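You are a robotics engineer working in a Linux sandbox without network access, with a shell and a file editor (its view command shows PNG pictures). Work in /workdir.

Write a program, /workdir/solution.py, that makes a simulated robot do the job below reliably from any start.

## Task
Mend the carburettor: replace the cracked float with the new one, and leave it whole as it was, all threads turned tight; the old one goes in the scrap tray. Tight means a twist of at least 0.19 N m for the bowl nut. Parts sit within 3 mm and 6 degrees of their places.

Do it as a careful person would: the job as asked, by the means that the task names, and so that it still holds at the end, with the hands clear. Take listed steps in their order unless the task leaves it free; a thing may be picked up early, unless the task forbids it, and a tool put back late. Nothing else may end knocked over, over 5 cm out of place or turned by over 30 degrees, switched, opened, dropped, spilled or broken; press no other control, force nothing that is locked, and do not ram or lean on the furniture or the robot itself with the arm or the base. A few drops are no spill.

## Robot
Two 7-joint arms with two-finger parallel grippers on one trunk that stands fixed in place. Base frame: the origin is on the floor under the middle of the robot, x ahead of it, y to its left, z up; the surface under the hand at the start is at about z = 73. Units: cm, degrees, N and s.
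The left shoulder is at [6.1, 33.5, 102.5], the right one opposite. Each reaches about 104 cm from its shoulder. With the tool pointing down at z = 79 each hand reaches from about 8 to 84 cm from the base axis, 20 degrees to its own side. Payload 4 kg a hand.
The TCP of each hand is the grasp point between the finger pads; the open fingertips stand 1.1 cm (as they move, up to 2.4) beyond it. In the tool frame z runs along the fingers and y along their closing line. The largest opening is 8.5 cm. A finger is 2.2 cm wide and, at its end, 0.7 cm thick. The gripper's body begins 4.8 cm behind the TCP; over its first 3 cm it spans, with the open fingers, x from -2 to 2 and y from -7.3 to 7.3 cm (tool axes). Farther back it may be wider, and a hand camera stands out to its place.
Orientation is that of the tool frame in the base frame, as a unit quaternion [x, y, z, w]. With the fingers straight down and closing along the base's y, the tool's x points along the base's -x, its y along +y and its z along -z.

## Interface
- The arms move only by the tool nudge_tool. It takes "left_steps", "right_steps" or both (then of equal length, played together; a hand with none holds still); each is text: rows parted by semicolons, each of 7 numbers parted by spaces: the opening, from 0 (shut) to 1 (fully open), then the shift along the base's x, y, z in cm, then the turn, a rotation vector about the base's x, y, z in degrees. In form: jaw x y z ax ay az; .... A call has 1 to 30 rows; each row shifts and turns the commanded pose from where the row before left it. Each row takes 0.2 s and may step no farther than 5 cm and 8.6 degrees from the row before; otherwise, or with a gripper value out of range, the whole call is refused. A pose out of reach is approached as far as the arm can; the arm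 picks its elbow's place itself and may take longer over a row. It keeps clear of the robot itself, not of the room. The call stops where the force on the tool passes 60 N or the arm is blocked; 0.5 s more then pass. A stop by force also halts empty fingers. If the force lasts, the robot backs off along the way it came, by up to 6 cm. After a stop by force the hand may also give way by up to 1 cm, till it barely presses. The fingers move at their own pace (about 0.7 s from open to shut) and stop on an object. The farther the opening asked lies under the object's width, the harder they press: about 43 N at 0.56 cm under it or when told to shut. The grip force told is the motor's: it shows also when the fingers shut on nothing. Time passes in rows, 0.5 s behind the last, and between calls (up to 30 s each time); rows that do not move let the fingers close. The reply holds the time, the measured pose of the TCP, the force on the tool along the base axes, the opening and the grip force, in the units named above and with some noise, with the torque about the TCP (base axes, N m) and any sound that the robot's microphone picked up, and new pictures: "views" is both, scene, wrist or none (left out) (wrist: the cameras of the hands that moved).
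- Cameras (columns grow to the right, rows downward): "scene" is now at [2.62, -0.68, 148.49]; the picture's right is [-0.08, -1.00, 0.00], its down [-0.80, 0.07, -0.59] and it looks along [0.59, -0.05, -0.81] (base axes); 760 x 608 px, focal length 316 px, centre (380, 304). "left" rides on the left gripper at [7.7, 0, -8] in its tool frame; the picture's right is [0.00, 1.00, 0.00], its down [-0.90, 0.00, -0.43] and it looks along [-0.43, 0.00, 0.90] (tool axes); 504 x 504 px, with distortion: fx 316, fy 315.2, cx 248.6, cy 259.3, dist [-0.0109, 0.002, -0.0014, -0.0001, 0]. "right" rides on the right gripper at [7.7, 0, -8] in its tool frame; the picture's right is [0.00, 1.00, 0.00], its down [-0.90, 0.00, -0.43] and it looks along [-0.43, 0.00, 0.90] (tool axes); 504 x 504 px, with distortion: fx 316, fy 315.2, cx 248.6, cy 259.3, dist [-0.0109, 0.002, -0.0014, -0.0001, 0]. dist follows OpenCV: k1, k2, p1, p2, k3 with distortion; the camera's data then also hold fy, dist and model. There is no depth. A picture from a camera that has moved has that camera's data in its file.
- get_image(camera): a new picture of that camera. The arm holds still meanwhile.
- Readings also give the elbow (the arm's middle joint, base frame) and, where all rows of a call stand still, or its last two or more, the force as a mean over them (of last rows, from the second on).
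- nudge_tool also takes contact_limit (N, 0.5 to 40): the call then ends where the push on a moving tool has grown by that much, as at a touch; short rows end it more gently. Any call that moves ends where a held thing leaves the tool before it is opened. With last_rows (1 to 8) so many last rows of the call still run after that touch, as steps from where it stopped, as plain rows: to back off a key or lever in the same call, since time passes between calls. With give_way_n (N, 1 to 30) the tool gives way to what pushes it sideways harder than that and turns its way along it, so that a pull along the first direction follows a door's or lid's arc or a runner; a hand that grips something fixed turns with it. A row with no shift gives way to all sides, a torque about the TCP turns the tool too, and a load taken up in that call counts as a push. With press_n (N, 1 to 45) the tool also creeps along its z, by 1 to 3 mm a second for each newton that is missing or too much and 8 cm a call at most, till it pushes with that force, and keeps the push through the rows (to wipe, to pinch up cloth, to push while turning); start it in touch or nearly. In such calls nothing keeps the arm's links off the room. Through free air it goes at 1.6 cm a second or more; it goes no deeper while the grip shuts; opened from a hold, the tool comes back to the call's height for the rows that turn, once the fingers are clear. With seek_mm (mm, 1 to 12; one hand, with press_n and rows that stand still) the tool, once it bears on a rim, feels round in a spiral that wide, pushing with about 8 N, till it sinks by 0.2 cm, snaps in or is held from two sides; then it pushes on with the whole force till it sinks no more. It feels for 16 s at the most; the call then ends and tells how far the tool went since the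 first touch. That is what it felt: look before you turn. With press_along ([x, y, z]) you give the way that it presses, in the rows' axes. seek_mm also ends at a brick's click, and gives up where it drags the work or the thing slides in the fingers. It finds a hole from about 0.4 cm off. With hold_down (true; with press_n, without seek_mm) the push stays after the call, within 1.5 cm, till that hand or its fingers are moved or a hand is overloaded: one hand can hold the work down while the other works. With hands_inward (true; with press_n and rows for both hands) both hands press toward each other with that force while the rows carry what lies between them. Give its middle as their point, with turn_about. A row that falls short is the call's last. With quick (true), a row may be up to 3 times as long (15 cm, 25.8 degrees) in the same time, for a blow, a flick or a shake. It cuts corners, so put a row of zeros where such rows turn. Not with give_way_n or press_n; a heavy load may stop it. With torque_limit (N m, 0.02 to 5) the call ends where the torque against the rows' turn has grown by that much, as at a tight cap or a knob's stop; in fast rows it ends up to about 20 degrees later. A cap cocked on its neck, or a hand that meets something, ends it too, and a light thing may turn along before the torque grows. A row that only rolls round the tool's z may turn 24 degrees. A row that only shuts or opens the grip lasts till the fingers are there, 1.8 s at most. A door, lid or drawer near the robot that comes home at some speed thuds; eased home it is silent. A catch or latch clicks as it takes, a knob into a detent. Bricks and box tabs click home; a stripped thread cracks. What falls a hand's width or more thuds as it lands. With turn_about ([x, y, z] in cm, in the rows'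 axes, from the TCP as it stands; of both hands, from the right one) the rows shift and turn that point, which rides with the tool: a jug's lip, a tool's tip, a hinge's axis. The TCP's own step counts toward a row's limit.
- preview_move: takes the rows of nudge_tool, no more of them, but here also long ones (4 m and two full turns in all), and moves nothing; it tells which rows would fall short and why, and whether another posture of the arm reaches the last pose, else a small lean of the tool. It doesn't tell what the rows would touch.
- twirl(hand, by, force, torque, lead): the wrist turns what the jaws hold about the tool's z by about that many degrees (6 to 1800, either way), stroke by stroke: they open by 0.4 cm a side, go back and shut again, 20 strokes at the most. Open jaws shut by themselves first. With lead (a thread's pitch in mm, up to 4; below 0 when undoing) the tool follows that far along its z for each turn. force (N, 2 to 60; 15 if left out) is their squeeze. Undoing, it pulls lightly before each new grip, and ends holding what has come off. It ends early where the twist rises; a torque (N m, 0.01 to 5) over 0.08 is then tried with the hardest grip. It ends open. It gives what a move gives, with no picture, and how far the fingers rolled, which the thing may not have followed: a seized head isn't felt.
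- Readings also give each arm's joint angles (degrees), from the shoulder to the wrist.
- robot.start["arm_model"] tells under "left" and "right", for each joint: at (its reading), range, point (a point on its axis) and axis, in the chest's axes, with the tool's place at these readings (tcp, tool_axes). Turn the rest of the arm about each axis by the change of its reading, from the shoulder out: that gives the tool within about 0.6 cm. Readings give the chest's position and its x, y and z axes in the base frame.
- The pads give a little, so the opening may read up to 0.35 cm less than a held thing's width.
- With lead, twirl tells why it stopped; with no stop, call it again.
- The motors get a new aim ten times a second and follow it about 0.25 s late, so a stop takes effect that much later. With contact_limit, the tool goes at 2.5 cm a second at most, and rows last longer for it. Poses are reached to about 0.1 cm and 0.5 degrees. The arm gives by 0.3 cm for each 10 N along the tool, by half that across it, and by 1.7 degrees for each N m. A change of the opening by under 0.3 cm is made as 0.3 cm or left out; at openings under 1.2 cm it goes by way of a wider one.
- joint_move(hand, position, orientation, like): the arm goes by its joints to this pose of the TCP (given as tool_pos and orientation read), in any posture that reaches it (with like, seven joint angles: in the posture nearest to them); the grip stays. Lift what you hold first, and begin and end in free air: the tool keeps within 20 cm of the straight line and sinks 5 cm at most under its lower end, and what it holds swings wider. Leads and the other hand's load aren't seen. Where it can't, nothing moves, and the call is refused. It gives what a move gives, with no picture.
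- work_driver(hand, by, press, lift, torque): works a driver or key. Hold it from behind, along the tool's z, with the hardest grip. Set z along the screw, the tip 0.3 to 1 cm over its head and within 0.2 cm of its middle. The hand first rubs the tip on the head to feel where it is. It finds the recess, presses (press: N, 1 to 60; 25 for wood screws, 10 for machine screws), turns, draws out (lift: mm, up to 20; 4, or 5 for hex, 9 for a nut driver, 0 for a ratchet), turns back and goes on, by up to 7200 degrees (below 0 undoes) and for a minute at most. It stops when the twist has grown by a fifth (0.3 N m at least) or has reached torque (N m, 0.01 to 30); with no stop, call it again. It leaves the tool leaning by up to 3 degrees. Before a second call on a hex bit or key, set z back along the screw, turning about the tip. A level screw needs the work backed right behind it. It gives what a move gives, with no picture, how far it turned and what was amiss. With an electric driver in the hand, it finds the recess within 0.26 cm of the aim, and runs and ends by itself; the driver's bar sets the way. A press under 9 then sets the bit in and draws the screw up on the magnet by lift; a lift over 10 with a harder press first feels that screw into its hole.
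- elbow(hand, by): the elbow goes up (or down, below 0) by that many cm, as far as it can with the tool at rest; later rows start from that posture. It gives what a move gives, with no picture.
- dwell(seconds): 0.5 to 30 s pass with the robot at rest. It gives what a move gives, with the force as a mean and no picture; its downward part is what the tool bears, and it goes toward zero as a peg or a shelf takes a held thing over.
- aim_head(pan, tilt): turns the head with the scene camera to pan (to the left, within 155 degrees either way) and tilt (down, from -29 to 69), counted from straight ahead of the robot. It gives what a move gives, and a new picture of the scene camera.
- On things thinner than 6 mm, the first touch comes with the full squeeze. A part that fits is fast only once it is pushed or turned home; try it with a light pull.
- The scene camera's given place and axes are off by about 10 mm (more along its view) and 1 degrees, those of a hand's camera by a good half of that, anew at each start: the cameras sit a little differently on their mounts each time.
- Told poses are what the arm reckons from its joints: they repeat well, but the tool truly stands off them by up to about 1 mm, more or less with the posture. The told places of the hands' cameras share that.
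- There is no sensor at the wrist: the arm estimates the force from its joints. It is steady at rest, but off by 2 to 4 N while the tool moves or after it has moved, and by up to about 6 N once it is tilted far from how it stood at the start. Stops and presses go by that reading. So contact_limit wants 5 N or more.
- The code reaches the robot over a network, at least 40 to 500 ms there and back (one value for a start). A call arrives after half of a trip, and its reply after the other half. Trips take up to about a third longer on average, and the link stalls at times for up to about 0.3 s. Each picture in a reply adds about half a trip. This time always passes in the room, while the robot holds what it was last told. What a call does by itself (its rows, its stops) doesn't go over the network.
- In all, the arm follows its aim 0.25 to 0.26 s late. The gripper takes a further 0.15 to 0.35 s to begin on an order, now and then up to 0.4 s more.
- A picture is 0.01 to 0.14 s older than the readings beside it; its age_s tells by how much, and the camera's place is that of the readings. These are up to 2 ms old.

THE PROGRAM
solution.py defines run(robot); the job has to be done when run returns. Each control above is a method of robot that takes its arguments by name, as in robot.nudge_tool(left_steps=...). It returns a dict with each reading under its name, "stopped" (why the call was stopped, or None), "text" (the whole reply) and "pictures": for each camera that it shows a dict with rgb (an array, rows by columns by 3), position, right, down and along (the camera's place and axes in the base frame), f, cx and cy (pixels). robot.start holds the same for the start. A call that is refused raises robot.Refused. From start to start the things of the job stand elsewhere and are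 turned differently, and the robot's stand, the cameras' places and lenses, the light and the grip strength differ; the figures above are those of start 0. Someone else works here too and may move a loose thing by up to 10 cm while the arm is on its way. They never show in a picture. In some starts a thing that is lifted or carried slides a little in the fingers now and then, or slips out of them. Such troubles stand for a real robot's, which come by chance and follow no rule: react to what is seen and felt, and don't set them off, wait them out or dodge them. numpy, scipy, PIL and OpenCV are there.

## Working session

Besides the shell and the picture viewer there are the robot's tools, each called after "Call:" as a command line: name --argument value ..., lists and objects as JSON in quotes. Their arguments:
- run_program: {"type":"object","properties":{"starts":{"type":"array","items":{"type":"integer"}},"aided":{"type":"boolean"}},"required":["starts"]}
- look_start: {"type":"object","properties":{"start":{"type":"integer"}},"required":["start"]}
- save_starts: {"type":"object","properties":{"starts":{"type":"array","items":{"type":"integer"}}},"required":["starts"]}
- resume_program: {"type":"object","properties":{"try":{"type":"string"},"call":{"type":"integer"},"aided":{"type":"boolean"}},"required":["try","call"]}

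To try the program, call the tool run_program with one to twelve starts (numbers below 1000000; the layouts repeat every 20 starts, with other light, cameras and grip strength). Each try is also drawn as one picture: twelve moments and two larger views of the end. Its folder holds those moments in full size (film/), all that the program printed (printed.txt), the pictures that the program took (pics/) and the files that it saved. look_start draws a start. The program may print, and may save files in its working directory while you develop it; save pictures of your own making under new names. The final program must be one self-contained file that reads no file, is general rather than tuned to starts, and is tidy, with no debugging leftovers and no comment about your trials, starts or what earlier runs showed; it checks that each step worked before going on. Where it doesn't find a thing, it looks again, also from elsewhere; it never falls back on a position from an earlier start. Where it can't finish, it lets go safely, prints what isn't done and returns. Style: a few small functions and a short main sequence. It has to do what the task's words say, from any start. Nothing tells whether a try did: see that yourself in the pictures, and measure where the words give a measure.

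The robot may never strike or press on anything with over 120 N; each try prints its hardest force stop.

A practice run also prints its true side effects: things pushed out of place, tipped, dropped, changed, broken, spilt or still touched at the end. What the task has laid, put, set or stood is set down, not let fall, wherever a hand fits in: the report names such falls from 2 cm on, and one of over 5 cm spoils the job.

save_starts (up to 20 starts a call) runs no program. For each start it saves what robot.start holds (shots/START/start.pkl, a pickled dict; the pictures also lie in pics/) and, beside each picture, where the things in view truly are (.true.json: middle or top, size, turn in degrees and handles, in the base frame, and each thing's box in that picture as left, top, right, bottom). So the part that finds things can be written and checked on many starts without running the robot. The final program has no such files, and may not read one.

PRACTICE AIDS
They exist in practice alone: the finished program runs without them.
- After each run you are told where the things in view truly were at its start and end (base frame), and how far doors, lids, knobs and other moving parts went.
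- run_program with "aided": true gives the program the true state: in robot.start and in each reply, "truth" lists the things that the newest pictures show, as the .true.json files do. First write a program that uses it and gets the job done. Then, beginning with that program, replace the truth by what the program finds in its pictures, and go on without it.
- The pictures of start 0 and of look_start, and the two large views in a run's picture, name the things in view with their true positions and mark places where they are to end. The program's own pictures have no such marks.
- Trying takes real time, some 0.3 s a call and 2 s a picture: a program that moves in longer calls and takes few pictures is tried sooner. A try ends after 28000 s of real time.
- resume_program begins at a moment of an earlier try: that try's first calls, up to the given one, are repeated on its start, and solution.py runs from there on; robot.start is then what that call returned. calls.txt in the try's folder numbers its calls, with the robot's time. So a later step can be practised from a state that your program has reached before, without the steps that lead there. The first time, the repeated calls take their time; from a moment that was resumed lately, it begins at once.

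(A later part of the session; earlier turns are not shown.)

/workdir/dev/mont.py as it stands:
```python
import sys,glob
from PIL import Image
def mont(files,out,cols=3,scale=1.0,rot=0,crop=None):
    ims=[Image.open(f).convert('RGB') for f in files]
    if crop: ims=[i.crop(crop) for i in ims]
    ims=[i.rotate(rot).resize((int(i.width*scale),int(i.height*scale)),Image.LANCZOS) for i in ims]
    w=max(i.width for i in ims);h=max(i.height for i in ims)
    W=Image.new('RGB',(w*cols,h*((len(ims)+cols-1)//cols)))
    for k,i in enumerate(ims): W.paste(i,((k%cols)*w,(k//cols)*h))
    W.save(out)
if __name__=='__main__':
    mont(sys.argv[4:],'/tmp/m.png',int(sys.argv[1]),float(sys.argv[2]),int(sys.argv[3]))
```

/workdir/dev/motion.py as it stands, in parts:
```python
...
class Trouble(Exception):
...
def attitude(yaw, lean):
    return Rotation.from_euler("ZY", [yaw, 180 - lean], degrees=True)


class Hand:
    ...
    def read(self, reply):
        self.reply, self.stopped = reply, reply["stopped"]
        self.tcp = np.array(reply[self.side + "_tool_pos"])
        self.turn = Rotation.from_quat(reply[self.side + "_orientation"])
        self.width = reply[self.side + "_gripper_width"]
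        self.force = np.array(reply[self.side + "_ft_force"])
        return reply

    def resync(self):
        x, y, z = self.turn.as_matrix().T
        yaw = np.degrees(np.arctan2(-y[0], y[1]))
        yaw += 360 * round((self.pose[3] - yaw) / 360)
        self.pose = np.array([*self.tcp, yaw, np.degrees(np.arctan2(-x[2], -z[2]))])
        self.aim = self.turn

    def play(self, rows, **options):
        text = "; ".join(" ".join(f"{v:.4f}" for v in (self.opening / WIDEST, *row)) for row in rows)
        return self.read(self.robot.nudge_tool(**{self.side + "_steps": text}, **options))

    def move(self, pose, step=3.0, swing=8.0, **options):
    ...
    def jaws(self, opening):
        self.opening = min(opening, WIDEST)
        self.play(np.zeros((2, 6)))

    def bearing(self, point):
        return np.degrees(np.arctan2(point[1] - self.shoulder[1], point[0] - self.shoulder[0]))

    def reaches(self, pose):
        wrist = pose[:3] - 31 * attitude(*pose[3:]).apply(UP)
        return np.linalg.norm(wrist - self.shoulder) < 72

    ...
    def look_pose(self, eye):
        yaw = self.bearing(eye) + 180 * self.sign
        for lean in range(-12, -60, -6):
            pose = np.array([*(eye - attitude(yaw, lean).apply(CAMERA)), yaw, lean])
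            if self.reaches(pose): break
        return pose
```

View /workdir/start0/pics/000_scene.png

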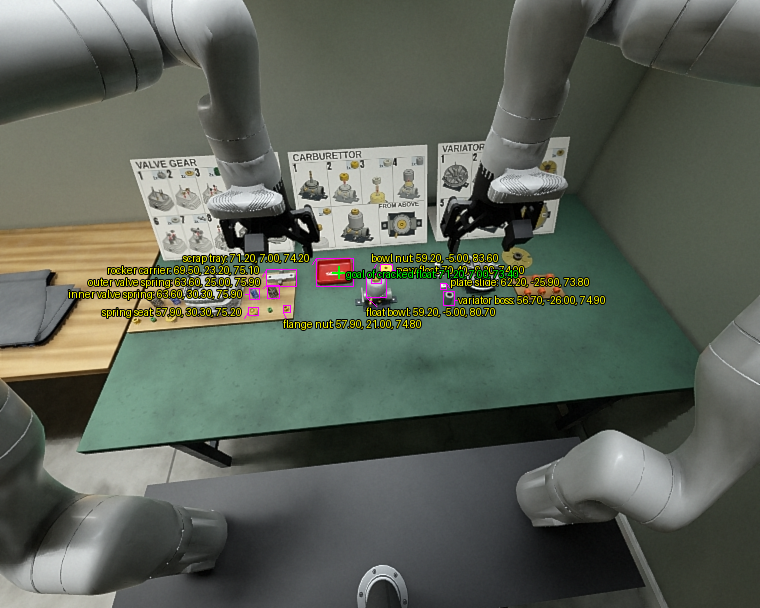

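```bash
cd /workdir; ls runs/015_start1 runs/015_start1/pics runs/008_start0/pics runs/009_start0/pics runs/007_start0/pics | head -150; python3 dev/mont.py 5 0.75 0 runs/015_start1/pics/*.png
```

```text
runs/007_start0/pics:
119_right.json
119_right.png
121_right.json
121_right.png
126_right.json
126_right.png
129_right.json
129_right.png
131_right.json
131_right.png
135_right.json
135_right.png
140_right.json
140_right.png
145_right.json
145_right.png
148_right.json
148_right.png
150_right.json
150_right.png
153_right.json
153_right.png
155_right.json
155_right.png
156_scene.json
156_scene.png

runs/008_start0/pics:
158_scene.json
158_scene.png
160_right.json
160_right.png
163_right.json
163_right.png
171_right.json
171_right.png
175_right.json
175_right.png
179_right.json
179_right.png
181_right.json
181_right.png
184_right.json
184_right.png
190_right.json
190_right.png
194_right.json
194_right.png
197_right.json
197_right.png
199_right.json
199_right.png
202_right.json
202_right.png
204_right.json
204_right.png
207_right.json
207_right.png
210_right.json
210_right.png
214_right.json
214_right.png

runs/009_start0/pics:
216_right.json
216_right.png
219_right.json
219_right.png
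222_right.json
222_right.png
225_right.json
225_right.png
228_right.json
228_right.png
232_right.json
232_right.png
233_right.json
233_right.png
236_right.json
236_right.png
239_right.json
239_right.png
241_right.json
241_right.png
243_right.json
243_right.png
245_right.json
245_right.png
247_right.json
247_right.png
250_right.json
250_right.png
252_right.json
252_right.png
254_right.json
254_right.png
256_right.json
256_right.png
259_right.json
259_right.png
263_right.json
263_right.png
267_right.json
267_right.png
268_right.json
268_right.png
270_right.json
270_right.png
274_right.json
274_right.png
278_right.json
278_right.png
282_right.json
282_right.png
285_right.json
285_right.png
286_right.json
286_right.png
288_right.json
288_right.png

runs/015_start1:
calls.txt
film
film.png
log.pkl
pics
printed.txt
solution.py

runs/015_start1/pics:
000_left.json
000_left.png
000_right.json
000_right.png
000_scene.json
000_scene.png
004_right.json
004_right.png
006_right.json
006_right.png
009_right.json
009_right.png
011_right.json
011_right.png
016_left.json
016_left.png
018_left.json
018_left.png
```

```bash
cd /workdir; python3 dev/mont.py 5 0.75 0 $(ls runs/015_start1/pics/*.png | grep -v 000_)
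```

```text
(no output)
```

View /tmp/m.png

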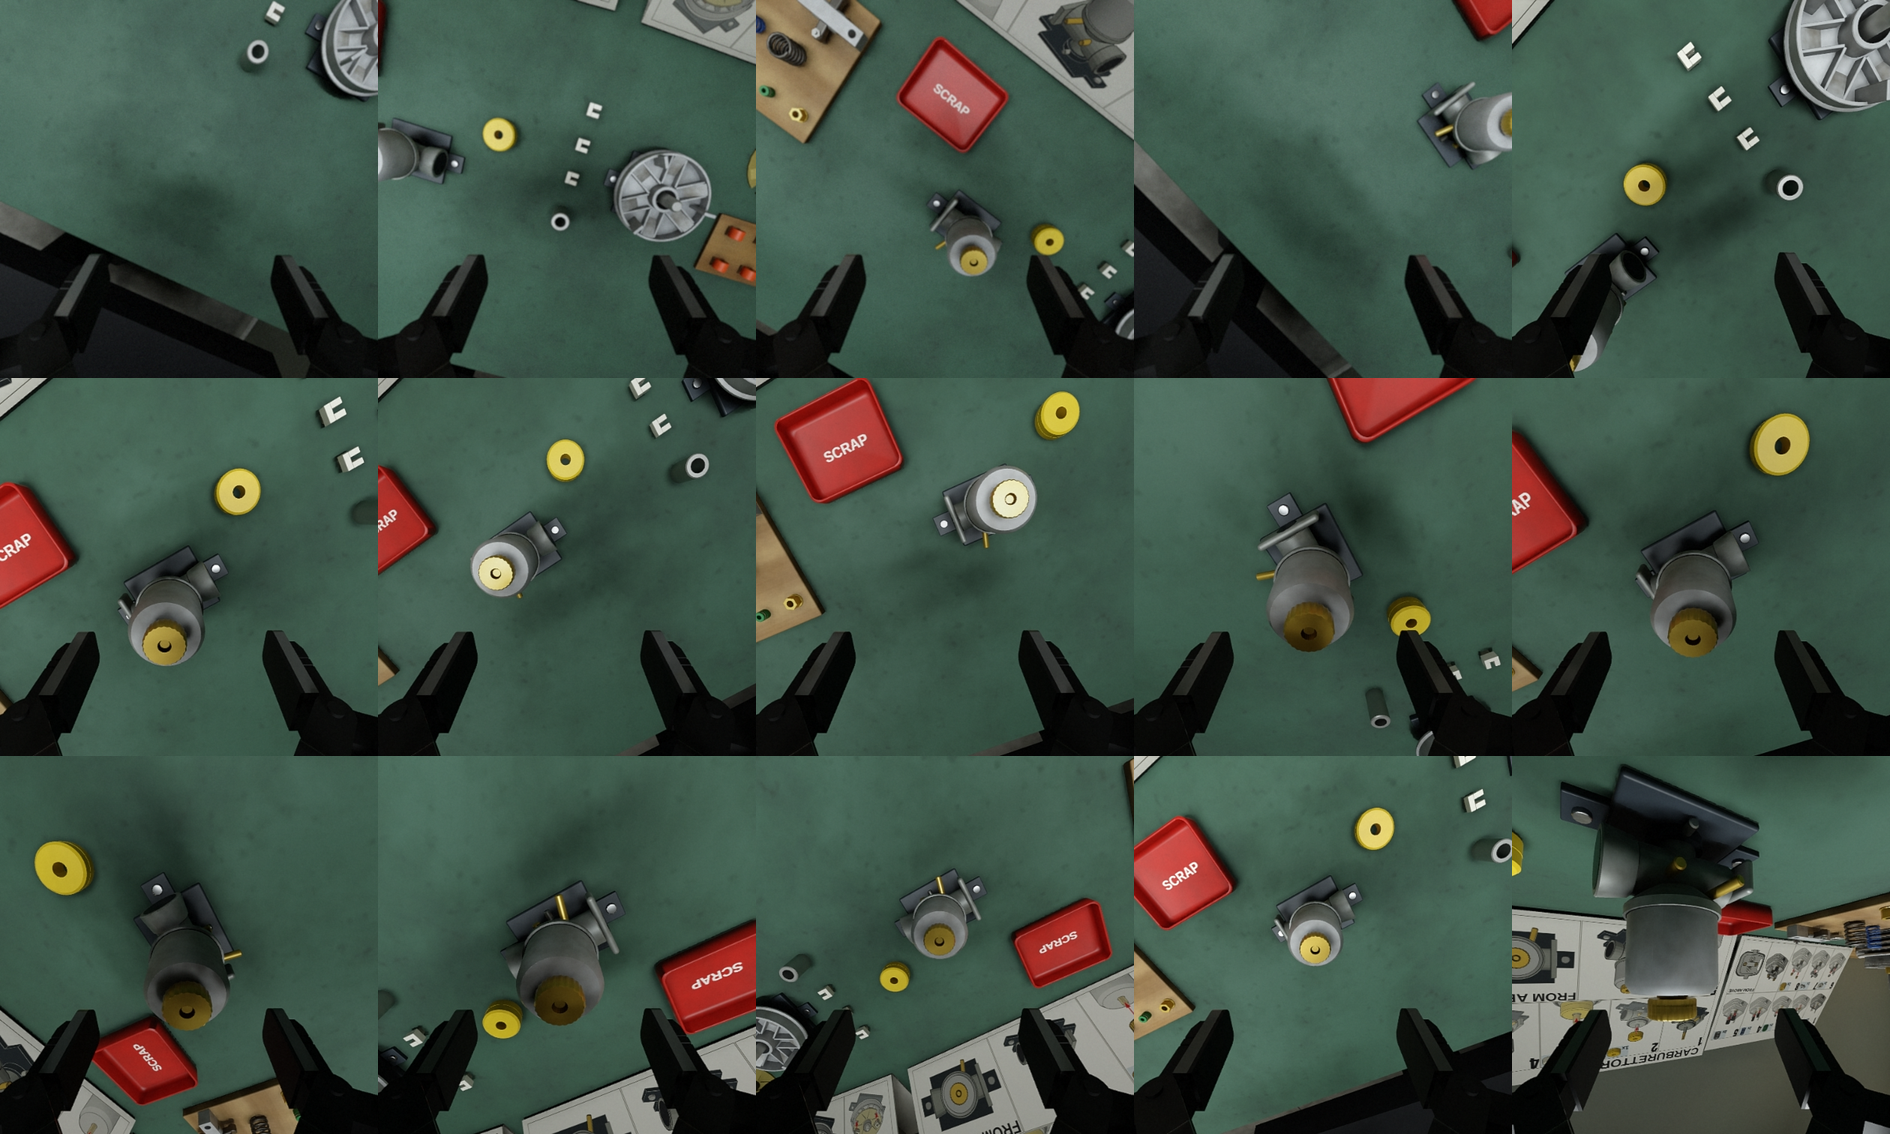

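```bash
cd /workdir; python3 dev/mont.py 7 0.53 0 $(ls runs/007_start0/pics/*right.png runs/008_start0/pics/*right.png)
```

```text
(no output)
```

View /tmp/m.png

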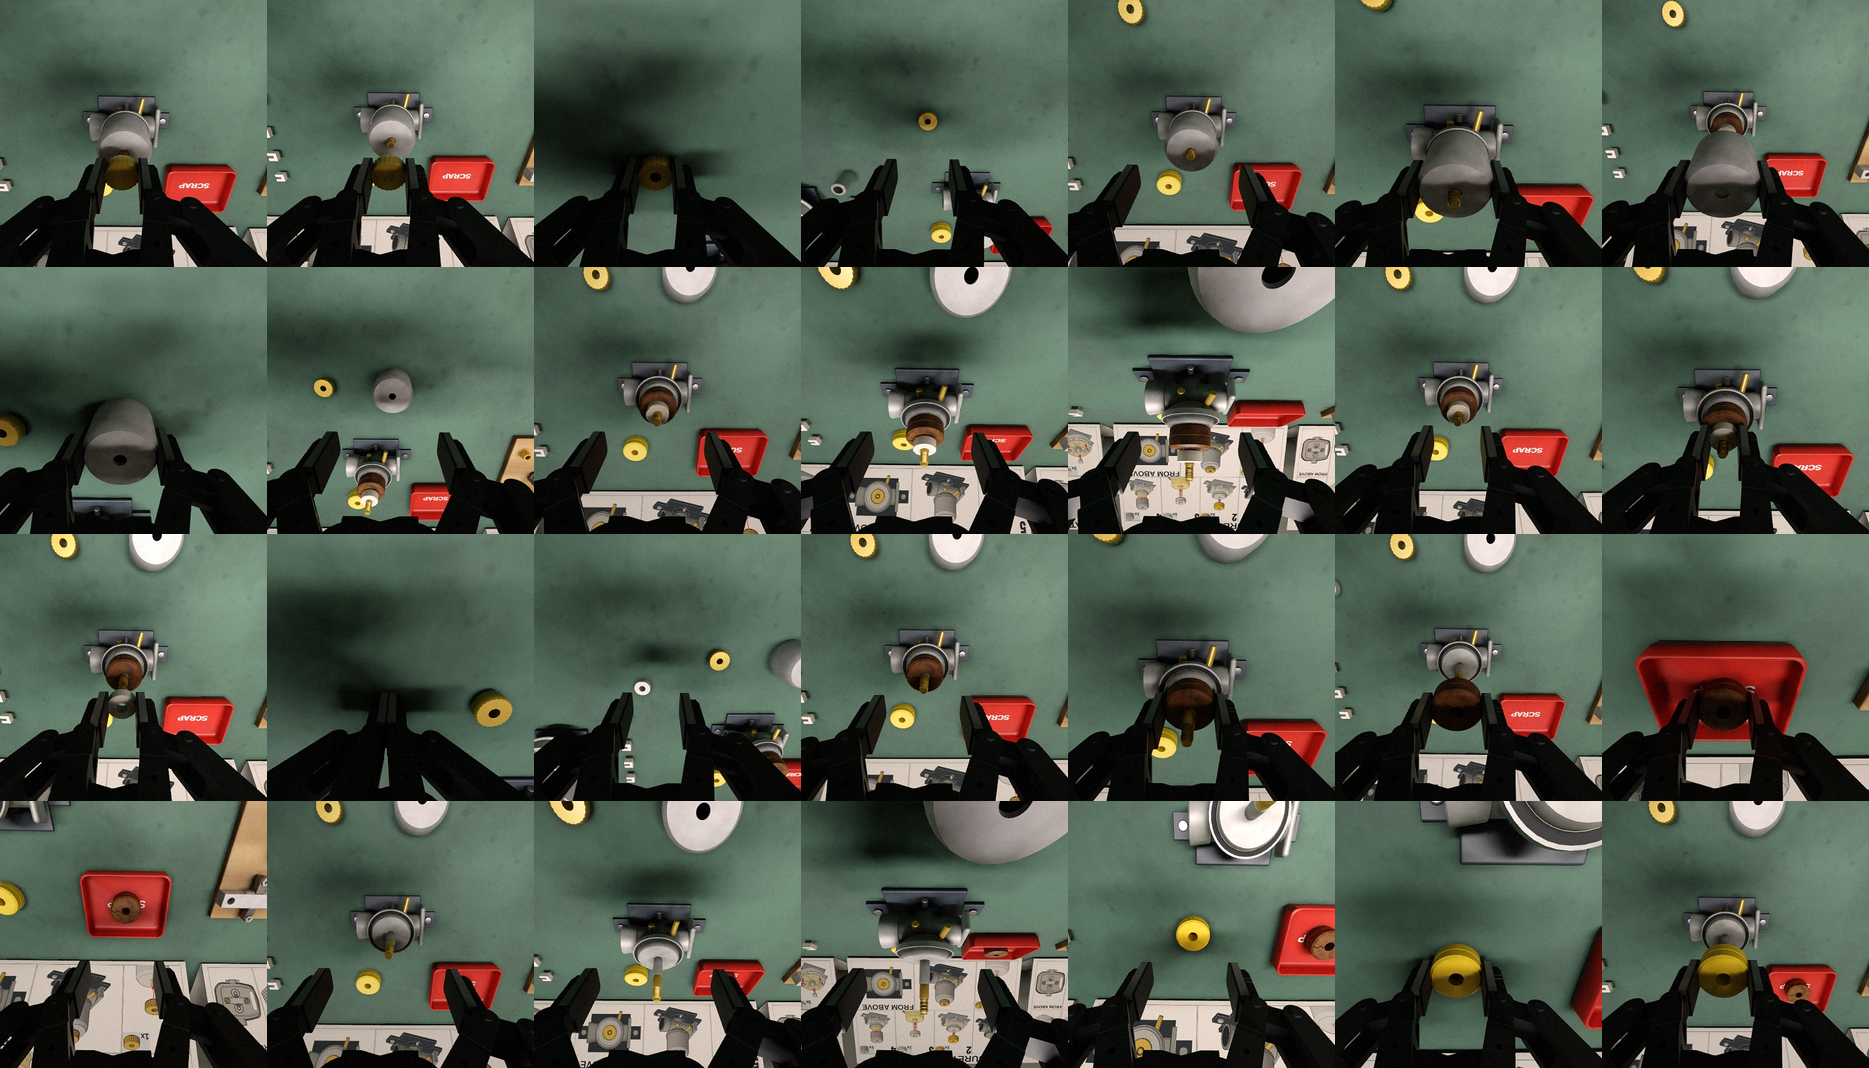

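```bash
cd /workdir; cat > dev/mech.py <<'EOF'

import pickle
np.set_printoptions(precision=2,suppress=True,linewidth=200)
P={'bowl nut':dict(w=2.8,h=1.4,seat=83.6,g=1.85),'float bowl':dict(w=5.4,h=4.4,seat=80.7,g=1.6),'jet baffle':dict(w=2.3,h=1.0,seat=81.9,g=2.0),
   'cracked float':dict(w=4,h=2.1,seat=80.15,g=1.85),'new float':dict(w=4,h=2.1,seat=80.15,g=1.85)}
def run(robot):
    log=[]; T={}
    def shot(h,tag,cam=None):
        r=robot.get_image(camera=cam or h.side); seen=[]
        for t in r['truth']:
            if 'centre' in t: T[t['name']]=t; seen.append(t['name'])
        if not cam: log.append(dict(tag=tag,side=h.side,pic=r['pictures'][h.side],truth=r['truth'],tcp=h.tcp,quat=h.turn.as_quat()))
        return seen
    C=lambda n:np.array(T[n]['centre'])
    L,R=Hand(robot,'left'),Hand(robot,'right')
    for h in (L,R): h.move([32,h.sign*45,108,h.pose[3],0])
    shot(L,'scene','scene')
    if 'new float' not in T: T['new float']=dict(centre=C('bowl nut')+[12,0,-9])
    h=min((L,R),key=lambda h:max(np.linalg.norm((C(p)-h.shoulder)[:2]) for p in ('new float','scrap tray','bowl nut')))
    ax=C('bowl nut')[:2]; az=h.bearing(ax); Y=az+180*h.sign
    def rise(z=92): h.move([*h.pose[:2],max(z,h.pose[2]),*h.pose[3:]])
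    def goto(p,yaw,lean=0,z=92):
        rise(z); h.move([*p[:2],h.pose[2],yaw,lean]); h.move([*p[:3],yaw,lean])
    def lean_for(p,yaw):
        return next((l for l in range(0,-40,-4) if h.reaches(np.array([*p,yaw,l]))),-40)
    def look(n):
        for k in range(2):
            rise(); h.move(h.look_pose(C(n)*[1,1,0]+[0,4,100+12*k]))
            if n in shot(h,'look '+n): return
        for dx,dy in ((-12,-12),(-12,12),(10,12),(10,-12)):
            h.move(h.look_pose(np.r_[ax+[dx,dy],112]))
            if n in shot(h,'look '+n): return
        raise Trouble('lost '+n)
    def held(n,tag):
        if h.width<P[n]['w']-.6 or (h.stopped and 'left the' in h.stopped):
            print('SLIP',n,tag,'at',h.tcp-[*ax,73]); raise Trouble('slip')
    def inhand(n,tag):
        shot(h,'hand %s %s'%(tag,n)); o=h.turn.inv().apply(C(n)-h.tcp); return o
    def take(n):
        look(n); c=C(n); p=P[n]; onstem=np.linalg.norm(c[:2]-ax)<.5
        if T[n]['tilt']>8: print('TILTED',n,c-[*ax,73],T[n]['tilt']); raise Trouble('tilted')
        yaw=Y if onstem else h.bearing(c)+180*h.sign
        if not onstem and np.linalg.norm(c[:2]-ax)<14:
            a=np.degrees(np.arctan2(*(c[:2]-ax)[::-1])); 
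            if abs((a-yaw+180)%360-180)<60: yaw+=-70*h.sign
        lean=lean_for(c+[0,0,2],yaw); h.jaws(p['w']+1.6)
        tcp=c-attitude(yaw,lean).apply([0,0,p['g']])+[0,0,-lean*.015]
        goto(tcp,yaw,lean); h.jaws(0); held(n,'grip'); o0=inhand(n,'grip')
        h.move([*tcp[:2],(85.2 if onstem else 74.5)+p['h']/2+p['g'],yaw,lean],step=1.5); held(n,'lift')
        return lean,o0
    def carry(n,xy,yaw,lean,z):
        h.move([*xy,z,yaw,lean]); held(n,'carry')
    def down(n,z,**k):
        h.move([*h.pose[:2],z,*h.pose[3:]],step=.15,contact_limit=k.get('f',6))
        if h.stopped and 'left the' in h.stopped: held(n,'down')
    def retry(f,n,*a):
        for k in range(4):
            try: return f(n,*a)
            except Trouble as e:
                if str(e)!='slip': raise
                rise(); h.jaws(8.5); look(n); print('   landed',C(n)-[*ax,73],'tilt',T[n]['tilt'])
        raise Trouble('too many')
    def park(n,xy,floor=73):
        p=P[n]; lean,o0=take(n); z=85.2+p['h']/2+p['g']; yaw=h.pose[3]
        rise(z); held(n,'rise'); carry(n,xy,h.bearing(xy)+180*h.sign,lean,z)
        h.move([*xy,floor+2.7+p['h']/2+p['g'],h.pose[3],lean_for([*xy,76],h.pose[3])]); held(n,'sink')
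        o=inhand(n,'low')
        if np.linalg.norm(o-o0)>.06 or T[n]['tilt']>2: print('slide',n,o-o0,T[n]['tilt'])
        down(n,floor+1.5); h.jaws(p['w']+1.2); rise()
    def mount(n):
        p=P[n]; lean,o0=take(n); z=85.2+p['h']/2+p['g']
        rise(z); held(n,'rise'); o=inhand(n,'high'); carry(n,ax,Y,lean,z+.3); o=inhand(n,'over')
        if np.linalg.norm(o-o0)>.06 or T[n]['tilt']>2: print('slide',n,o-o0,T[n]['tilt'])
        off=C(n)-h.tcp; err=np.array([np.cos(ang),np.sin(ang)])*ERR
        h.move([*(ax-off[:2]+err),z,Y,lean]); held(n,'align')
        down(n,p['seat']-off[2]-.3); inhand(n,'in'); print(n,'stopped',C(n)-[*ax,p['seat']],'F',h.force,T[n]['tilt'],bool(h.stopped))
        if C(n)[2]>p['seat']+.75:
            r=h.play(np.zeros((2,6)),press_n=8,seek_mm=4); h.resync(); inhand(n,'seek'); print('  seek',C(n)-[*ax,p['seat']],h.stopped)
        if n=='jet baffle':
            for f in (10,20,30):
                r=h.play(np.zeros((8,6)),press_n=f); h.resync(); inhand(n,'press'); print('  press',f,C(n)-[*ax,p['seat']],h.force,h.tcp[2], r.get('sound'))
        h.jaws(p['w']+1.2); rise(); shot(h,'on '+n); print('  rests',C(n)-[*ax,p['seat']],T[n]['tilt'])
    ang=np.random.rand()*6.28; ERR=.1
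    try:
        goto([*ax,85.5],Y); shot(h,'nut'); print(h.side,'nut yaw',T['bowl nut']['yaw'],'ang',ang)
        for k in range(10):
            z=85.5+.072*k; h.jaws(3.9); h.move([*ax,z,az+160*h.sign-130,0],swing=18); h.jaws(0); h.move([*ax,z+.07,az+160*h.sign+130,0],swing=18)
        h.jaws(3.9)
        for n,d in (('bowl nut',(-13,-7)),('float bowl',(-14,1)),('jet baffle',(-13,9))): retry(park,n,ax+d)
        look('scrap tray'); retry(park,'cracked float',C('scrap tray')[:2],73.4)
        for n in ('new float','jet baffle','float bowl','bowl nut'): retry(mount,n)
        h.jaws(3.9); goto([*ax,C('bowl nut')[2]+1.9],az+160*h.sign)
        for k in range(4):
            r=robot.twirl(hand=h.side,by=1200,force=30,lead=1,torque=.35); h.read(r); h.resync(); shot(h,'twirl')
            print('twirl',h.tcp[2],C('bowl nut')-[*ax,83.6],T['bowl nut']['yaw'],h.stopped, r['text'][-160:] if k==0 else '')
            if h.stopped: break
    except Trouble as e: print('FAIL',e)
    h.jaws(8.5); rise(100); print('t',h.reply['t'])
    pickle.dump(log,open('log.pkl','wb'))
EOF
cat dev/motion.py dev/mech.py > solution.py
```

```text
(no output)
```

Call:
run_program --starts '[1,2]' --aided true

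```text
start 1: the program crashed; ended at 7 s after 3 calls; force stops 0; side effects: none; picture: runs/016_start1/film.png
truly, at the start (base frame, cm): new float middle [64.8, -5.3, 74.0], turned 72.0 degrees; float bowl middle [59.2, 5.0, 80.7], turned -90.0 degrees; bowl nut middle [59.2, 5.0, 83.6], turned -90.0 degrees; scrap tray top [71.2, 17.0, 73.4], turned -90.0 degrees; variator boss middle [56.7, -16.0, 74.9], turned -90.0 degrees; plate slide middle [62.2, -15.8, 73.8], turned -90.0 degrees; plate slide middle [66.7, -15.8, 73.8], turned -90.0 degrees; flange nut middle [57.9, 31.0, 74.8], turned -90.0 degrees; plate slide middle [71.2, -15.8, 73.8], turned -90.0 degrees; stem seal middle [57.9, 35.5, 74.8], turned -90.0 degrees; outer valve spring middle [63.6, 35.0, 75.9], turned -90.0 degrees; spring seat middle [57.9, 40.3, 75.2], turned -90.0 degrees; inner valve spring middle [63.6, 40.3, 75.9], turned -90.0 degrees; rocker carrier middle [69.5, 33.2, 75.1], turned -90.0 degrees; roller weight middle [56.7, -40.0, 74.7], turned -90.0 degrees; scrap tray middle [71.2, 17.0, 74.2], turned -90.0 degrees
truly, at the end (base frame, cm): new float middle [64.8, -5.3, 74.0], turned 72.0 degrees; float bowl middle [59.2, 5.0, 80.7], turned -90.0 degrees; bowl nut middle [59.2, 5.0, 83.6], turned -90.0 degrees; scrap tray top [71.2, 17.0, 73.4], turned -90.0 degrees; roller weight middle [56.7, -44.5, 74.7], turned -90.0 degrees; roller weight middle [56.7, -49.0, 74.7], turned -90.0 degrees; roller weight middle [56.7, -40.0, 74.7], turned -90.0 degrees; spring seat middle [57.9, 40.3, 75.2], turned -90.0 degrees; stem seal middle [57.9, 35.5, 74.8], turned -90.0 degrees; roller holder middle [59.2, -44.5, 73.5], turned -90.0 degrees; flange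 nut middle [57.9, 31.0, 74.8], turned -90.0 degrees; roller weight middle [61.7, -44.5, 74.7], turned -90.0 degrees; roller weight middle [61.7, -49.0, 74.7], turned -90.0 degrees; roller weight middle [61.7, -40.0, 74.7], turned -90.0 degrees
Traceback (most recent call last):
  File "solution.py", line 103, in run
    h=min((L,R),key=lambda h:max(np.linalg.norm((C(p)-h.shoulder)[:2]) for p in ('new float','scrap tray','bowl nut')))
  File "solution.py", line 103, in <lambda>
    h=min((L,R),key=lambda h:max(np.linalg.norm((C(p)-h.shoulder)[:2]) for p in ('new float','scrap tray','bowl nut')))
                             ~~~^^^^^^^^^^^^^^^^^^^^^^^^^^^^^^^^^^^^^^^^^^^^^^^^^^^^^^^^^^^^^^^^^^^^^^^^^^^^^^^^^^^^^^
  File "solution.py", line 103, in <genexpr>
    h=min((L,R),key=lambda h:max(np.linalg.norm((C(p)-h.shoulder)[:2]) for p in ('new float','scrap tray','bowl nut')))
                                                 ~^^^
  File "solution.py", line 98, in <lambda>
    C=lambda n:np.array(T[n]['centre'])
                        ~^^^
KeyError: 'scrap tray'

start 2: the program crashed; ended at 8 s after 3 calls; force stops 0; side effects: none; picture: runs/016_start2/film.png
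truly, at the start (base frame, cm): new float middle [69.5, -10.7, 74.0], turned -19.0 degrees; float bowl middle [59.2, -10.0, 80.7], turned -90.0 degrees; bowl nut middle [59.2, -10.0, 83.6], turned -90.0 degrees; scrap tray top [71.2, 2.0, 73.4], turned -90.0 degrees; variator boss middle [56.7, -31.0, 74.9], turned -90.0 degrees; plate slide middle [62.2, -30.8, 73.8], turned -90.0 degrees; flange nut middle [57.9, 16.0, 74.8], turned -90.0 degrees; stem seal middle [57.9, 20.5, 74.8], turned -90.0 degrees; plate slide middle [66.7, -30.8, 73.8], turned -90.0 degrees; spring seat middle [57.9, 25.3, 75.2], turned -90.0 degrees; outer valve spring middle [63.6, 20.0, 75.9], turned -90.0 degrees; inner valve spring middle [63.6, 25.3, 75.9], turned -90.0 degrees; plate slide middle [71.2, -30.8, 73.8], turned -90.0 degrees; rocker carrier middle [69.5, 18.2, 75.1], turned -90.0 degrees; spring retainer middle [69.7, 25.7, 74.8], turned -90.0 degrees; lapped cylinder head middle [64.0, 36.6, 80.6], turned -90.0 degrees
truly, at the end (base frame, cm): new float middle [69.5, -10.7, 74.0], turned -19.0 degrees; float bowl middle [59.2, -10.0, 80.7], turned -90.0 degrees; bowl nut middle [59.2, -10.0, 83.6], turned -90.0 degrees; scrap tray top [71.2, 2.0, 73.4], turned -90.0 degrees; spring seat middle [57.9, 47.7, 75.2], turned -90.0 degrees; roller weight middle [56.7, -55.0, 74.7], turned -90.0 degrees; variator boss middle [56.7, -31.0, 74.9], turned -90.0 degrees; roller weight middle [56.7, -59.5, 74.7], turned -90.0 degrees
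Traceback (most recent call last):
  File "solution.py", line 103, in run
    h=min((L,R),key=lambda h:max(np.linalg.norm((C(p)-h.shoulder)[:2]) for p in ('new float','scrap tray','bowl nut')))
  File "solution.py", line 103, in <lambda>
    h=min((L,R),key=lambda h:max(np.linalg.norm((C(p)-h.shoulder)[:2]) for p in ('new float','scrap tray','bowl nut')))
                             ~~~^^^^^^^^^^^^^^^^^^^^^^^^^^^^^^^^^^^^^^^^^^^^^^^^^^^^^^^^^^^^^^^^^^^^^^^^^^^^^^^^^^^^^^
  File "solution.py", line 103, in <genexpr>
    h=min((L,R),key=lambda h:max(np.linalg.norm((C(p)-h.shoulder)[:2]) for p in ('new float','scrap tray','bowl nut')))
                                                 ~^^^
  File "solution.py", line 98, in <lambda>
    C=lambda n:np.array(T[n]['centre'])
                        ~^^^
KeyError: 'scrap tray'
```

```bash
cd /workdir; python3 -c "
import pickle
l=pickle.load(open('runs/015_start1/log.pkl','rb'))
for t in l[2]['truth']:
    if any(k in t['name'] for k in ('tray','float','bowl')): print(t)
"
```

```text
{'name': 'new float', 'centre': [64.8, -5.3, 74.0], 'size': [4.0, 4.0, 2.1], 'yaw': 72.0, 'tilt': 0, 'foot_top_z': [73.0, 75.1]}
{'name': 'float bowl', 'centre': [59.2, 5.0, 80.7], 'size': [5.4, 5.4, 4.4], 'yaw': -90.0, 'tilt': 0, 'foot_top_z': [78.5, 82.9]}
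{'name': 'bowl nut', 'centre': [59.2, 5.0, 83.6], 'size': [2.8, 2.8, 1.4], 'yaw': -90.0, 'tilt': 0, 'foot_top_z': [82.9, 84.3]}
{'name': 'scrap tray', 'top': [71.2, 17.0, 73.4], 'size': [9.6, 7.6], 'yaw': -90.0}
{'name': 'scrap tray', 'centre': [71.2, 17.0, 74.2], 'size': [11.0, 9.0, 2.4], 'yaw': -90.0, 'tilt': 0, 'foot_top_z': [73.0, 75.4]}
```

```bash
cd /workdir; python3 - <<'EOF'
s=open('dev/mech.py').read()
s=s.replace("            if 'centre' in t: T[t['name']]=t; seen.append(t['name'])","            if 'top' in t: t=dict(t,centre=t['top'])\n            if 'centre' in t: T[t['name']]=t; seen.append(t['name'])")
open('dev/mech.py','w').write(s)
EOF
cat dev/motion.py dev/mech.py > solution.py
```

```text
(no output)
```

Call:
run_program --starts '[1,2]' --aided true

```text
start 1: the program crashed; ended at 218 s after 101 calls; force stops 0; side effects: none; picture: runs/017_start1/film.png
truly, at the start (base frame, cm): new float middle [64.8, -5.3, 74.0], turned 72.0 degrees; float bowl middle [59.2, 5.0, 80.7], turned -90.0 degrees; bowl nut middle [59.2, 5.0, 83.6], turned -90.0 degrees; scrap tray top [71.2, 17.0, 73.4], turned -90.0 degrees; variator boss middle [56.7, -16.0, 74.9], turned -90.0 degrees; plate slide middle [62.2, -15.8, 73.8], turned -90.0 degrees; plate slide middle [66.7, -15.8, 73.8], turned -90.0 degrees; flange nut middle [57.9, 31.0, 74.8], turned -90.0 degrees; plate slide middle [71.2, -15.8, 73.8], turned -90.0 degrees; stem seal middle [57.9, 35.5, 74.8], turned -90.0 degrees; outer valve spring middle [63.6, 35.0, 75.9], turned -90.0 degrees; spring seat middle [57.9, 40.3, 75.2], turned -90.0 degrees; inner valve spring middle [63.6, 40.3, 75.9], turned -90.0 degrees; rocker carrier middle [69.5, 33.2, 75.1],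 turned -90.0 degrees; roller weight middle [56.7, -40.0, 74.7], turned -90.0 degrees; scrap tray middle [71.2, 17.0, 74.2], turned -90.0 degrees
truly, at the end (base frame, cm): new float middle [64.8, -5.3, 74.0], turned 72.0 degrees; float bowl middle [45.2, 6.0, 75.2], turned -97.0 degrees; bowl nut middle [46.2, -2.0, 73.7], turned -34.0 degrees; variator boss middle [56.7, -16.0, 74.9], turned -90.0 degrees; flange nut middle [57.9, 31.0, 74.8], turned -90.0 degrees; plate slide middle [62.2, -15.8, 73.8], turned -90.0 degrees; scrap tray middle [71.2, 17.0, 74.2], turned -90.0 degrees; plate slide middle [66.7, -15.8, 73.8], turned -90.0 degrees; stem seal middle [57.9, 35.5, 74.8], turned -90.0 degrees; outer valve spring middle [63.6, 35.0, 75.9], turned -90.0 degrees; plate slide middle [71.2, -15.8, 73.8], turned -90.0 degrees; rocker carrier middle [69.5, 33.2, 75.1], turned -90.0 degrees; spring seat middle [57.9, 40.3, 75.2], turned -90.0 degrees; roller weight middle [56.7, -44.5, 74.7], turned -90.0 degrees; roller weight middle [56.7, -49.0, 74.7], turned -90.0 degrees; roller weight middle [56.7, -40.0, 74.7], turned -90.0 degrees
left nut yaw -90.0 ang 6.210677138272638
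SLIP bowl nut sink at [-13.    -7.05   4.6 ]
   landed [-12.8  -7.1   0.7] tilt 0
slide bowl nut [-0.08  0.01 -0.05] 0
slide float bowl [-0.04  0.05 -0.07] 0
Traceback (most recent call last):
  File "solution.py", line 174, in run
    for n,d in (('bowl nut',(-13,-7)),('float bowl',(-14,1)),('jet baffle',(-13,9))): retry(park,n,ax+d)
                                                                                      ~~~~~^^^^^^^^^^^^^
  File "solution.py", line 143, in retry
    try: return f(n,*a)
                ~^^^^^^
  File "solution.py", line 149, in park
    p=P[n]; lean,o0=take(n); z=85.2+p['h']/2+p['g']; yaw=h.pose[3]
                    ~~~~^^^
  File "solution.py", line 125, in take
    look(n); c=C(n); p=P[n]; onstem=np.linalg.norm(c[:2]-ax)<.5
    ~~~~^^^
  File "solution.py", line 113, in look
    rise(); h.move(h.look_pose(C(n)*[1,1,0]+[0,4,100+12*k]))
                               ~^^^
  File "solution.py", line 99, in <lambda>
    C=lambda n:np.array(T[n]['centre'])
                        ~^^^
KeyError: 'jet baffle'

start 2: the program crashed; ended at 184 s after 83 calls; force stops 0; side effects: none; picture: runs/017_start2/film.png
truly, at the start (base frame, cm): new float middle [69.5, -10.7, 74.0], turned -19.0 degrees; float bowl middle [59.2, -10.0, 80.7], turned -90.0 degrees; bowl nut middle [59.2, -10.0, 83.6], turned -90.0 degrees; scrap tray top [71.2, 2.0, 73.4], turned -90.0 degrees; variator boss middle [56.7, -31.0, 74.9], turned -90.0 degrees; plate slide middle [62.2, -30.8, 73.8], turned -90.0 degrees; flange nut middle [57.9, 16.0, 74.8], turned -90.0 degrees; stem seal middle [57.9, 20.5, 74.8], turned -90.0 degrees; plate slide middle [66.7, -30.8, 73.8], turned -90.0 degrees; spring seat middle [57.9, 25.3, 75.2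], turned -90.0 degrees; outer valve spring middle [63.6, 20.0, 75.9], turned -90.0 degrees; inner valve spring middle [63.6, 25.3, 75.9], turned -90.0 degrees; plate slide middle [71.2, -30.8, 73.8], turned -90.0 degrees; rocker carrier middle [69.5, 18.2, 75.1], turned -90.0 degrees; spring retainer middle [69.7, 25.7, 74.8], turned -90.0 degrees; lapped cylinder head middle [64.0, 36.6, 80.6], turned -90.0 degrees
truly, at the end (base frame, cm): new float middle [69.5, -10.7, 74.0], turned -19.0 degrees; float bowl middle [45.2, -9.0, 75.2], turned -82.0 degrees; jet baffle middle [59.2, -10.0, 81.9], turned -90.0 degrees; bowl nut middle [46.2, -17.0, 73.7], turned -24.0 degrees; cracked float middle [59.2, -10.0, 80.1], turned -90.0 degrees; scrap tray top [71.2, 2.0, 73.4], turned -90.0 degrees; variator boss middle [56.7, -31.0, 74.9], turned -90.0 degrees; flange nut middle [57.9, 16.0, 74.8], turned -90.0 degrees; scrap tray middle [71.2, 2.0, 74.2], turned -90.0 degrees; plate slide middle [66.7, -30.8, 73.8], turned -90.0 degrees; stem seal middle [57.9, 20.5, 74.8], turned -90.0 degrees; outer valve spring middle [63.6, 20.0, 75.9], turned -90.0 degrees; plate slide middle [71.2, -30.8, 73.8], turned -90.0 degrees; rocker carrier middle [69.5, 18.2, 75.1], turned -90.0 degrees; spring seat middle [57.9, 25.3, 75.2], turned -90.0 degrees; spring seat middle [57.9, 47.7, 75.2], turned -90.0 degrees
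right nut yaw -90.0 ang 4.235817118214091
slide float bowl [0.06 0.07 0.03] 0
Traceback (most recent call last):
  File "solution.py", line 174, in run
    for n,d in (('bowl nut',(-13,-7)),('float bowl',(-14,1)),('jet baffle',(-13,9))): retry(park,n,ax+d)
                                                                                      ~~~~~^^^^^^^^^^^^^
  File "solution.py", line 143, in retry
    try: return f(n,*a)
                ~^^^^^^
  File "solution.py", line 149, in park
    p=P[n]; lean,o0=take(n); z=85.2+p['h']/2+p['g']; yaw=h.pose[3]
                    ~~~~^^^
  File "solution.py", line 125, in take
    look(n); c=C(n); p=P[n]; onstem=np.linalg.norm(c[:2]-ax)<.5
    ~~~~^^^
  File "solution.py", line 113, in look
    rise(); h.move(h.look_pose(C(n)*[1,1,0]+[0,4,100+12*k]))
                               ~^^^
  File "solution.py", line 99, in <lambda>
    C=lambda n:np.array(T[n]['centre'])
                        ~^^^
KeyError: 'jet baffle'
```

```bash
cd /workdir; python3 - <<'EOF'
s=open('dev/mech.py').read()
s=s.replace("    def rise(z=92)","    for n in ('jet baffle','cracked float'): T[n]=dict(centre=[*ax,P[n]['seat']])\n    def rise(z=92)")
s=s.replace(">.06 or",">.15 or")
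open('dev/mech.py','w').write(s)
EOF
cat dev/motion.py dev/mech.py > solution.py
```

```text
(no output)
```

Call:
run_program --starts '[1,2]' --aided true

```text
start 1: the program ran to its end; ended at 186 s after 85 calls; force stops 0; side effects: none; picture: runs/018_start1/film.png
truly, at the start (base frame, cm): new float middle [64.8, -5.3, 74.0], turned 72.0 degrees; float bowl middle [59.2, 5.0, 80.7], turned -90.0 degrees; bowl nut middle [59.2, 5.0, 83.6], turned -90.0 degrees; scrap tray top [71.2, 17.0, 73.4], turned -90.0 degrees; variator boss middle [56.7, -16.0, 74.9], turned -90.0 degrees; plate slide middle [62.2, -15.8, 73.8], turned -90.0 degrees; plate slide middle [66.7, -15.8, 73.8], turned -90.0 degrees; flange nut middle [57.9, 31.0, 74.8], turned -90.0 degrees; plate slide middle [71.2, -15.8, 73.8], turned -90.0 degrees; stem seal middle [57.9, 35.5, 74.8], turned -90.0 degrees; outer valve spring middle [63.6, 35.0, 75.9], turned -90.0 degrees; spring seat middle [57.9, 40.3, 75.2], turned -90.0 degrees; inner valve spring middle [63.6, 40.3, 75.9], turned -90.0 degrees; rocker carrier middle [69.5, 33.2, 75.1], turned -90.0 degrees; roller weight middle [56.7, -40.0, 74.7], turned -90.0 degrees; scrap tray middle [71.2, 17.0, 74.2], turned -90.0 degrees
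truly, at the end (base frame, cm): new float middle [64.8, -5.3, 74.0], turned 72.0 degrees; float bowl middle [59.1, 5.1, 82.0], turned -88.0 degrees; jet baffle middle [59.2, 5.0, 81.9], turned -90.0 degrees; bowl nut middle [46.1, -2.1, 73.7], turned -27.0 degrees; scrap tray top [71.2, 17.0, 73.4], turned -90.0 degrees; scrap tray middle [71.2, 17.0, 74.2], turned -90.0 degrees; flange nut middle [57.9, 31.0, 74.8], turned -90.0 degrees; stem seal middle [57.9, 35.5, 74.8], turned -90.0 degrees; outer valve spring middle [63.6, 35.0, 75.9], turned -90.0 degrees; rocker carrier middle [69.5, 33.2, 75.1], turned -90.0 degrees; variator boss middle [56.7, -16.0, 74.9], turned -90.0 degrees; spring seat middle [57.9, 40.3, 75.2], turned -90.0 degrees; inner valve spring middle [63.6, 40.3, 75.9], turned -90.0 degrees; plate slide middle [62.2, -15.8, 73.8], turned -90.0 degrees; plate slide middle [66.7, -15.8, 73.8], turned -90.0 degrees; leaflet middle [90.9, 7.1, 86.3], turned -86.0 degrees
left nut yaw -90.0 ang 5.8178956717332815
SLIP float bowl lift at [ 0.01  0.01 16.  ]
   landed [-0.1  0.1  9. ] tilt 14
TILTED float bowl [-0.1  0.1  9. ] 14
FAIL tilted
t 185.7

start 2: the program ran to its end; ended at 556 s after 232 calls; force stops 0; side effects: none; picture: runs/018_start2/film.png
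truly, at the start (base frame, cm): new float middle [69.5, -10.7, 74.0], turned -19.0 degrees; float bowl middle [59.2, -10.0, 80.7], turned -90.0 degrees; bowl nut middle [59.2, -10.0, 83.6], turned -90.0 degrees; scrap tray top [71.2, 2.0, 73.4], turned -90.0 degrees; variator boss middle [56.7, -31.0, 74.9], turned -90.0 degrees; plate slide middle [62.2, -30.8, 73.8], turned -90.0 degrees; flange nut middle [57.9, 16.0, 74.8], turned -90.0 degrees; stem seal middle [57.9, 20.5, 74.8], turned -90.0 degrees; plate slide middle [66.7, -30.8, 73.8], turned -90.0 degrees; spring seat middle [57.9, 25.3, 75.2], turned -90.0 degrees; outer valve spring middle [63.6, 20.0, 75.9], turned -90.0 degrees; inner valve spring middle [63.6, 25.3, 75.9], turned -90.0 degrees; plate slide middle [71.2, -30.8, 73.8], turned -90.0 degrees; rocker carrier middle [69.5, 18.2, 75.1], turned -90.0 degrees; spring retainer middle [69.7, 25.7, 74.8], turned -90.0 degrees; lapped cylinder head middle [64.0, 36.6, 80.6], turned -90.0 degrees
truly, at the end (base frame, cm): new float middle [59.2, -10.1, 80.1], turned -36.0 degrees; float bowl middle [59.2, -10.0, 80.7], turned -160.0 degrees; bowl nut middle [59.2, -10.0, 83.6], turned -26.0 degrees; cracked float middle [69.8, 0.3, 74.4], turned -85.0 degrees; scrap tray top [71.2, 1.7, 73.4], turned -90.0 degrees; scrap tray middle [71.2, 1.7, 74.2], turned -90.0 degrees; variator boss middle [56.7, -31.0, 74.9], turned -90.0 degrees; plate slide middle [66.7, -30.8, 73.8], turned -90.0 degrees; plate slide middle [71.2, -30.8, 73.8], turned -90.0 degrees; leaflet middle [90.9, -9.3, 86.3], turned -92.0 degrees; flange nut middle [57.9, 16.0, 74.8], turned -90.0 degrees; outer valve spring middle [63.6, 20.0, 75.9], turned -90.0 degrees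; rocker carrier middle [69.5, 18.2, 75.1], turned -90.0 degrees; stem seal middle [57.9, 20.5, 74.8], turned -90.0 degrees; spring seat middle [57.9, 47.7, 75.2], turned -90.0 degrees; inner valve spring middle [63.6, 25.3, 75.9], turned -90.0 degrees
right nut yaw -90.0 ang 0.569823793295007
slide cracked float [-0.03  0.09  0.1 ] 8
SLIP new float grip at [10.22 -0.78  2.83]
   landed [ 5.2 -7.2  1. ] tilt 0
new float stopped [ 0.   -0.1   0.05] F [-0.4  0.   3. ] 0 False
  rests [ 0.   -0.1  -0.05] 0
jet baffle stopped [0.  0.  0.1] F [ 0.1 -1.5 -1. ] 0 True
  press 10 [0.  0.  0.1] [-4.  -3.5 11. ] 84.0 None
  press 20 [0.  0.1 0.1] [-7.2 -5.1 20. ] 83.97 None
  press 30 [0. 0. 0.] [-9.  -6.6 29.4] 83.6 None
  rests [0. 0. 0.] 0
float bowl stopped [0. 0. 0.] F [ 0.  -2.7 -0.1] 0 True
  rests [0. 0. 0.] 0
bowl nut stopped [0.  0.  0.6] F [ 0.9 -1.6 -1. ] 0 True
  rests [0.  0.  0.6] 0
twirl 85.85 [0.  0.  0.3] 126.0 None est position: [-0.01, -0.0, 102.5]
chest axes: [[1.0, 0.0, 0.0], [0.0, 1.0, 0.0], [0.0, 0.0, 1.0]]
head pan, tilt: [-6.7, 49.8]
fingers rolled: 930.0
strokes: 6
twirl 85.76 [0.  0.  0.1] 120.0 None 
twirl 85.59 [0. 0. 0.] -26.0 the twist at the wrist rose to the torque asked for 
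t 555.8
```

```bash
cd /workdir; python3 - <<'EOF'
s=open('dev/mech.py').read()
s=s.replace("if T[n]['tilt']>8: print('TILTED',n,c-[*ax,73],T[n]['tilt']); raise Trouble('tilted')","if 40<T[n]['tilt']<140: print('TILTED',n,c-[*ax,73],T[n]['tilt']); raise Trouble('tilted')")
s=s.replace("goto(tcp,yaw,lean); h.jaws(0);","goto(tcp+[0,0,p['h']/2+2],yaw,lean); shot(h,'hover '+n)\n        if np.linalg.norm(C(n)-c)>.3: print('moved before hover',n); return take(n)\n        h.move(np.r_[tcp,yaw,lean],step=1); h.jaws(0);")
s=s.replace("""            for f in (10,20,30):
                r=h.play(np.zeros((8,6)),press_n=f); h.resync(); inhand(n,'press'); print('  press',f,C(n)-[*ax,p['seat']],h.force,h.tcp[2], r.get('sound'))
""","""            h.jaws(3.5); h.move([*ax,85.3,Y,0]); h.jaws(1.3); down(n,84.3); out=[]
            for f in (8,15,25,35,45,8):
                r=h.play(np.zeros((6,6)),press_n=f); h.resync(); out.append('%.2f/%.0f%s'%(h.tcp[2],h.force[2],'!' if 'click' in r['text'] or 'sound' in r['text'] else ''))
            h.move([*ax,85.3,Y,0]); h.jaws(3.5); h.move([*ax,83.9,Y,0]); h.jaws(0); z0,f0=h.tcp[2],h.force[2]; h.play([[0,0,.15,0,0,0]]+[[0]*6]*3); inhand(n,'pull')
            print('  press',*out,'pull',round(h.tcp[2]-z0,2),round(h.force[2]-f0,1),C(n)[2]); h.play([[0,0,-.15,0,0,0]]+[[0]*6]*2)
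""")
s=s.replace("print(n,'stopped',C(n)-[*ax,p['seat']],'F',h.force,T[n]['tilt'],bool(h.stopped))","z1=C(n)[2]-p['seat']")
s=s.replace("print('  rests',C(n)-[*ax,p['seat']],T[n]['tilt'])","e=C(n)-[*ax,p['seat']+.6*('nut' in n)]\n        if abs(e).max()>.12 or T[n]['tilt']>1: print('  rests',n,z1,e,T[n]['tilt'])")
s=s.replace("print('twirl',h.tcp[2],C('bowl nut')-[*ax,83.6],T['bowl nut']['yaw'],h.stopped, r['text'][-160:] if k==0 else '')","print('twirl',h.tcp[2],C('bowl nut')[2],T['bowl nut']['yaw'],(h.stopped or '')[:20],end='; ')")
s=s.replace("lean_for([*xy,76],h.pose[3])]); held(n,'sink')","lean]); held(n,'sink')")
s=s.replace("lean=lean_for(c+[0,0,2],yaw);","lean=lean_for(c+[0,0,2],yaw) if n!='cracked float' else lean_for(C('scrap tray')+[0,0,3],yaw);")
s=s.replace("ERR=.1","ERR=.15").replace("; print(h.side,'nut yaw',T['bowl nut']['yaw'],'ang',ang)","")
s=s.replace("    def held(n,tag):\n","    def held(n,tag):\n        if tag=='grip': t0[0]=h.reply['t']\n").replace("h.tcp-[*ax,73]); raise","h.tcp-[*ax,73],'dt',round(h.reply['t']-t0[0],1)); raise").replace("log=[]; T={}","log=[]; T={}; t0=[0]")
open('dev/mech.py','w').write(s)
EOF
cat dev/motion.py dev/mech.py > solution.py
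```

```text
(no output)
```

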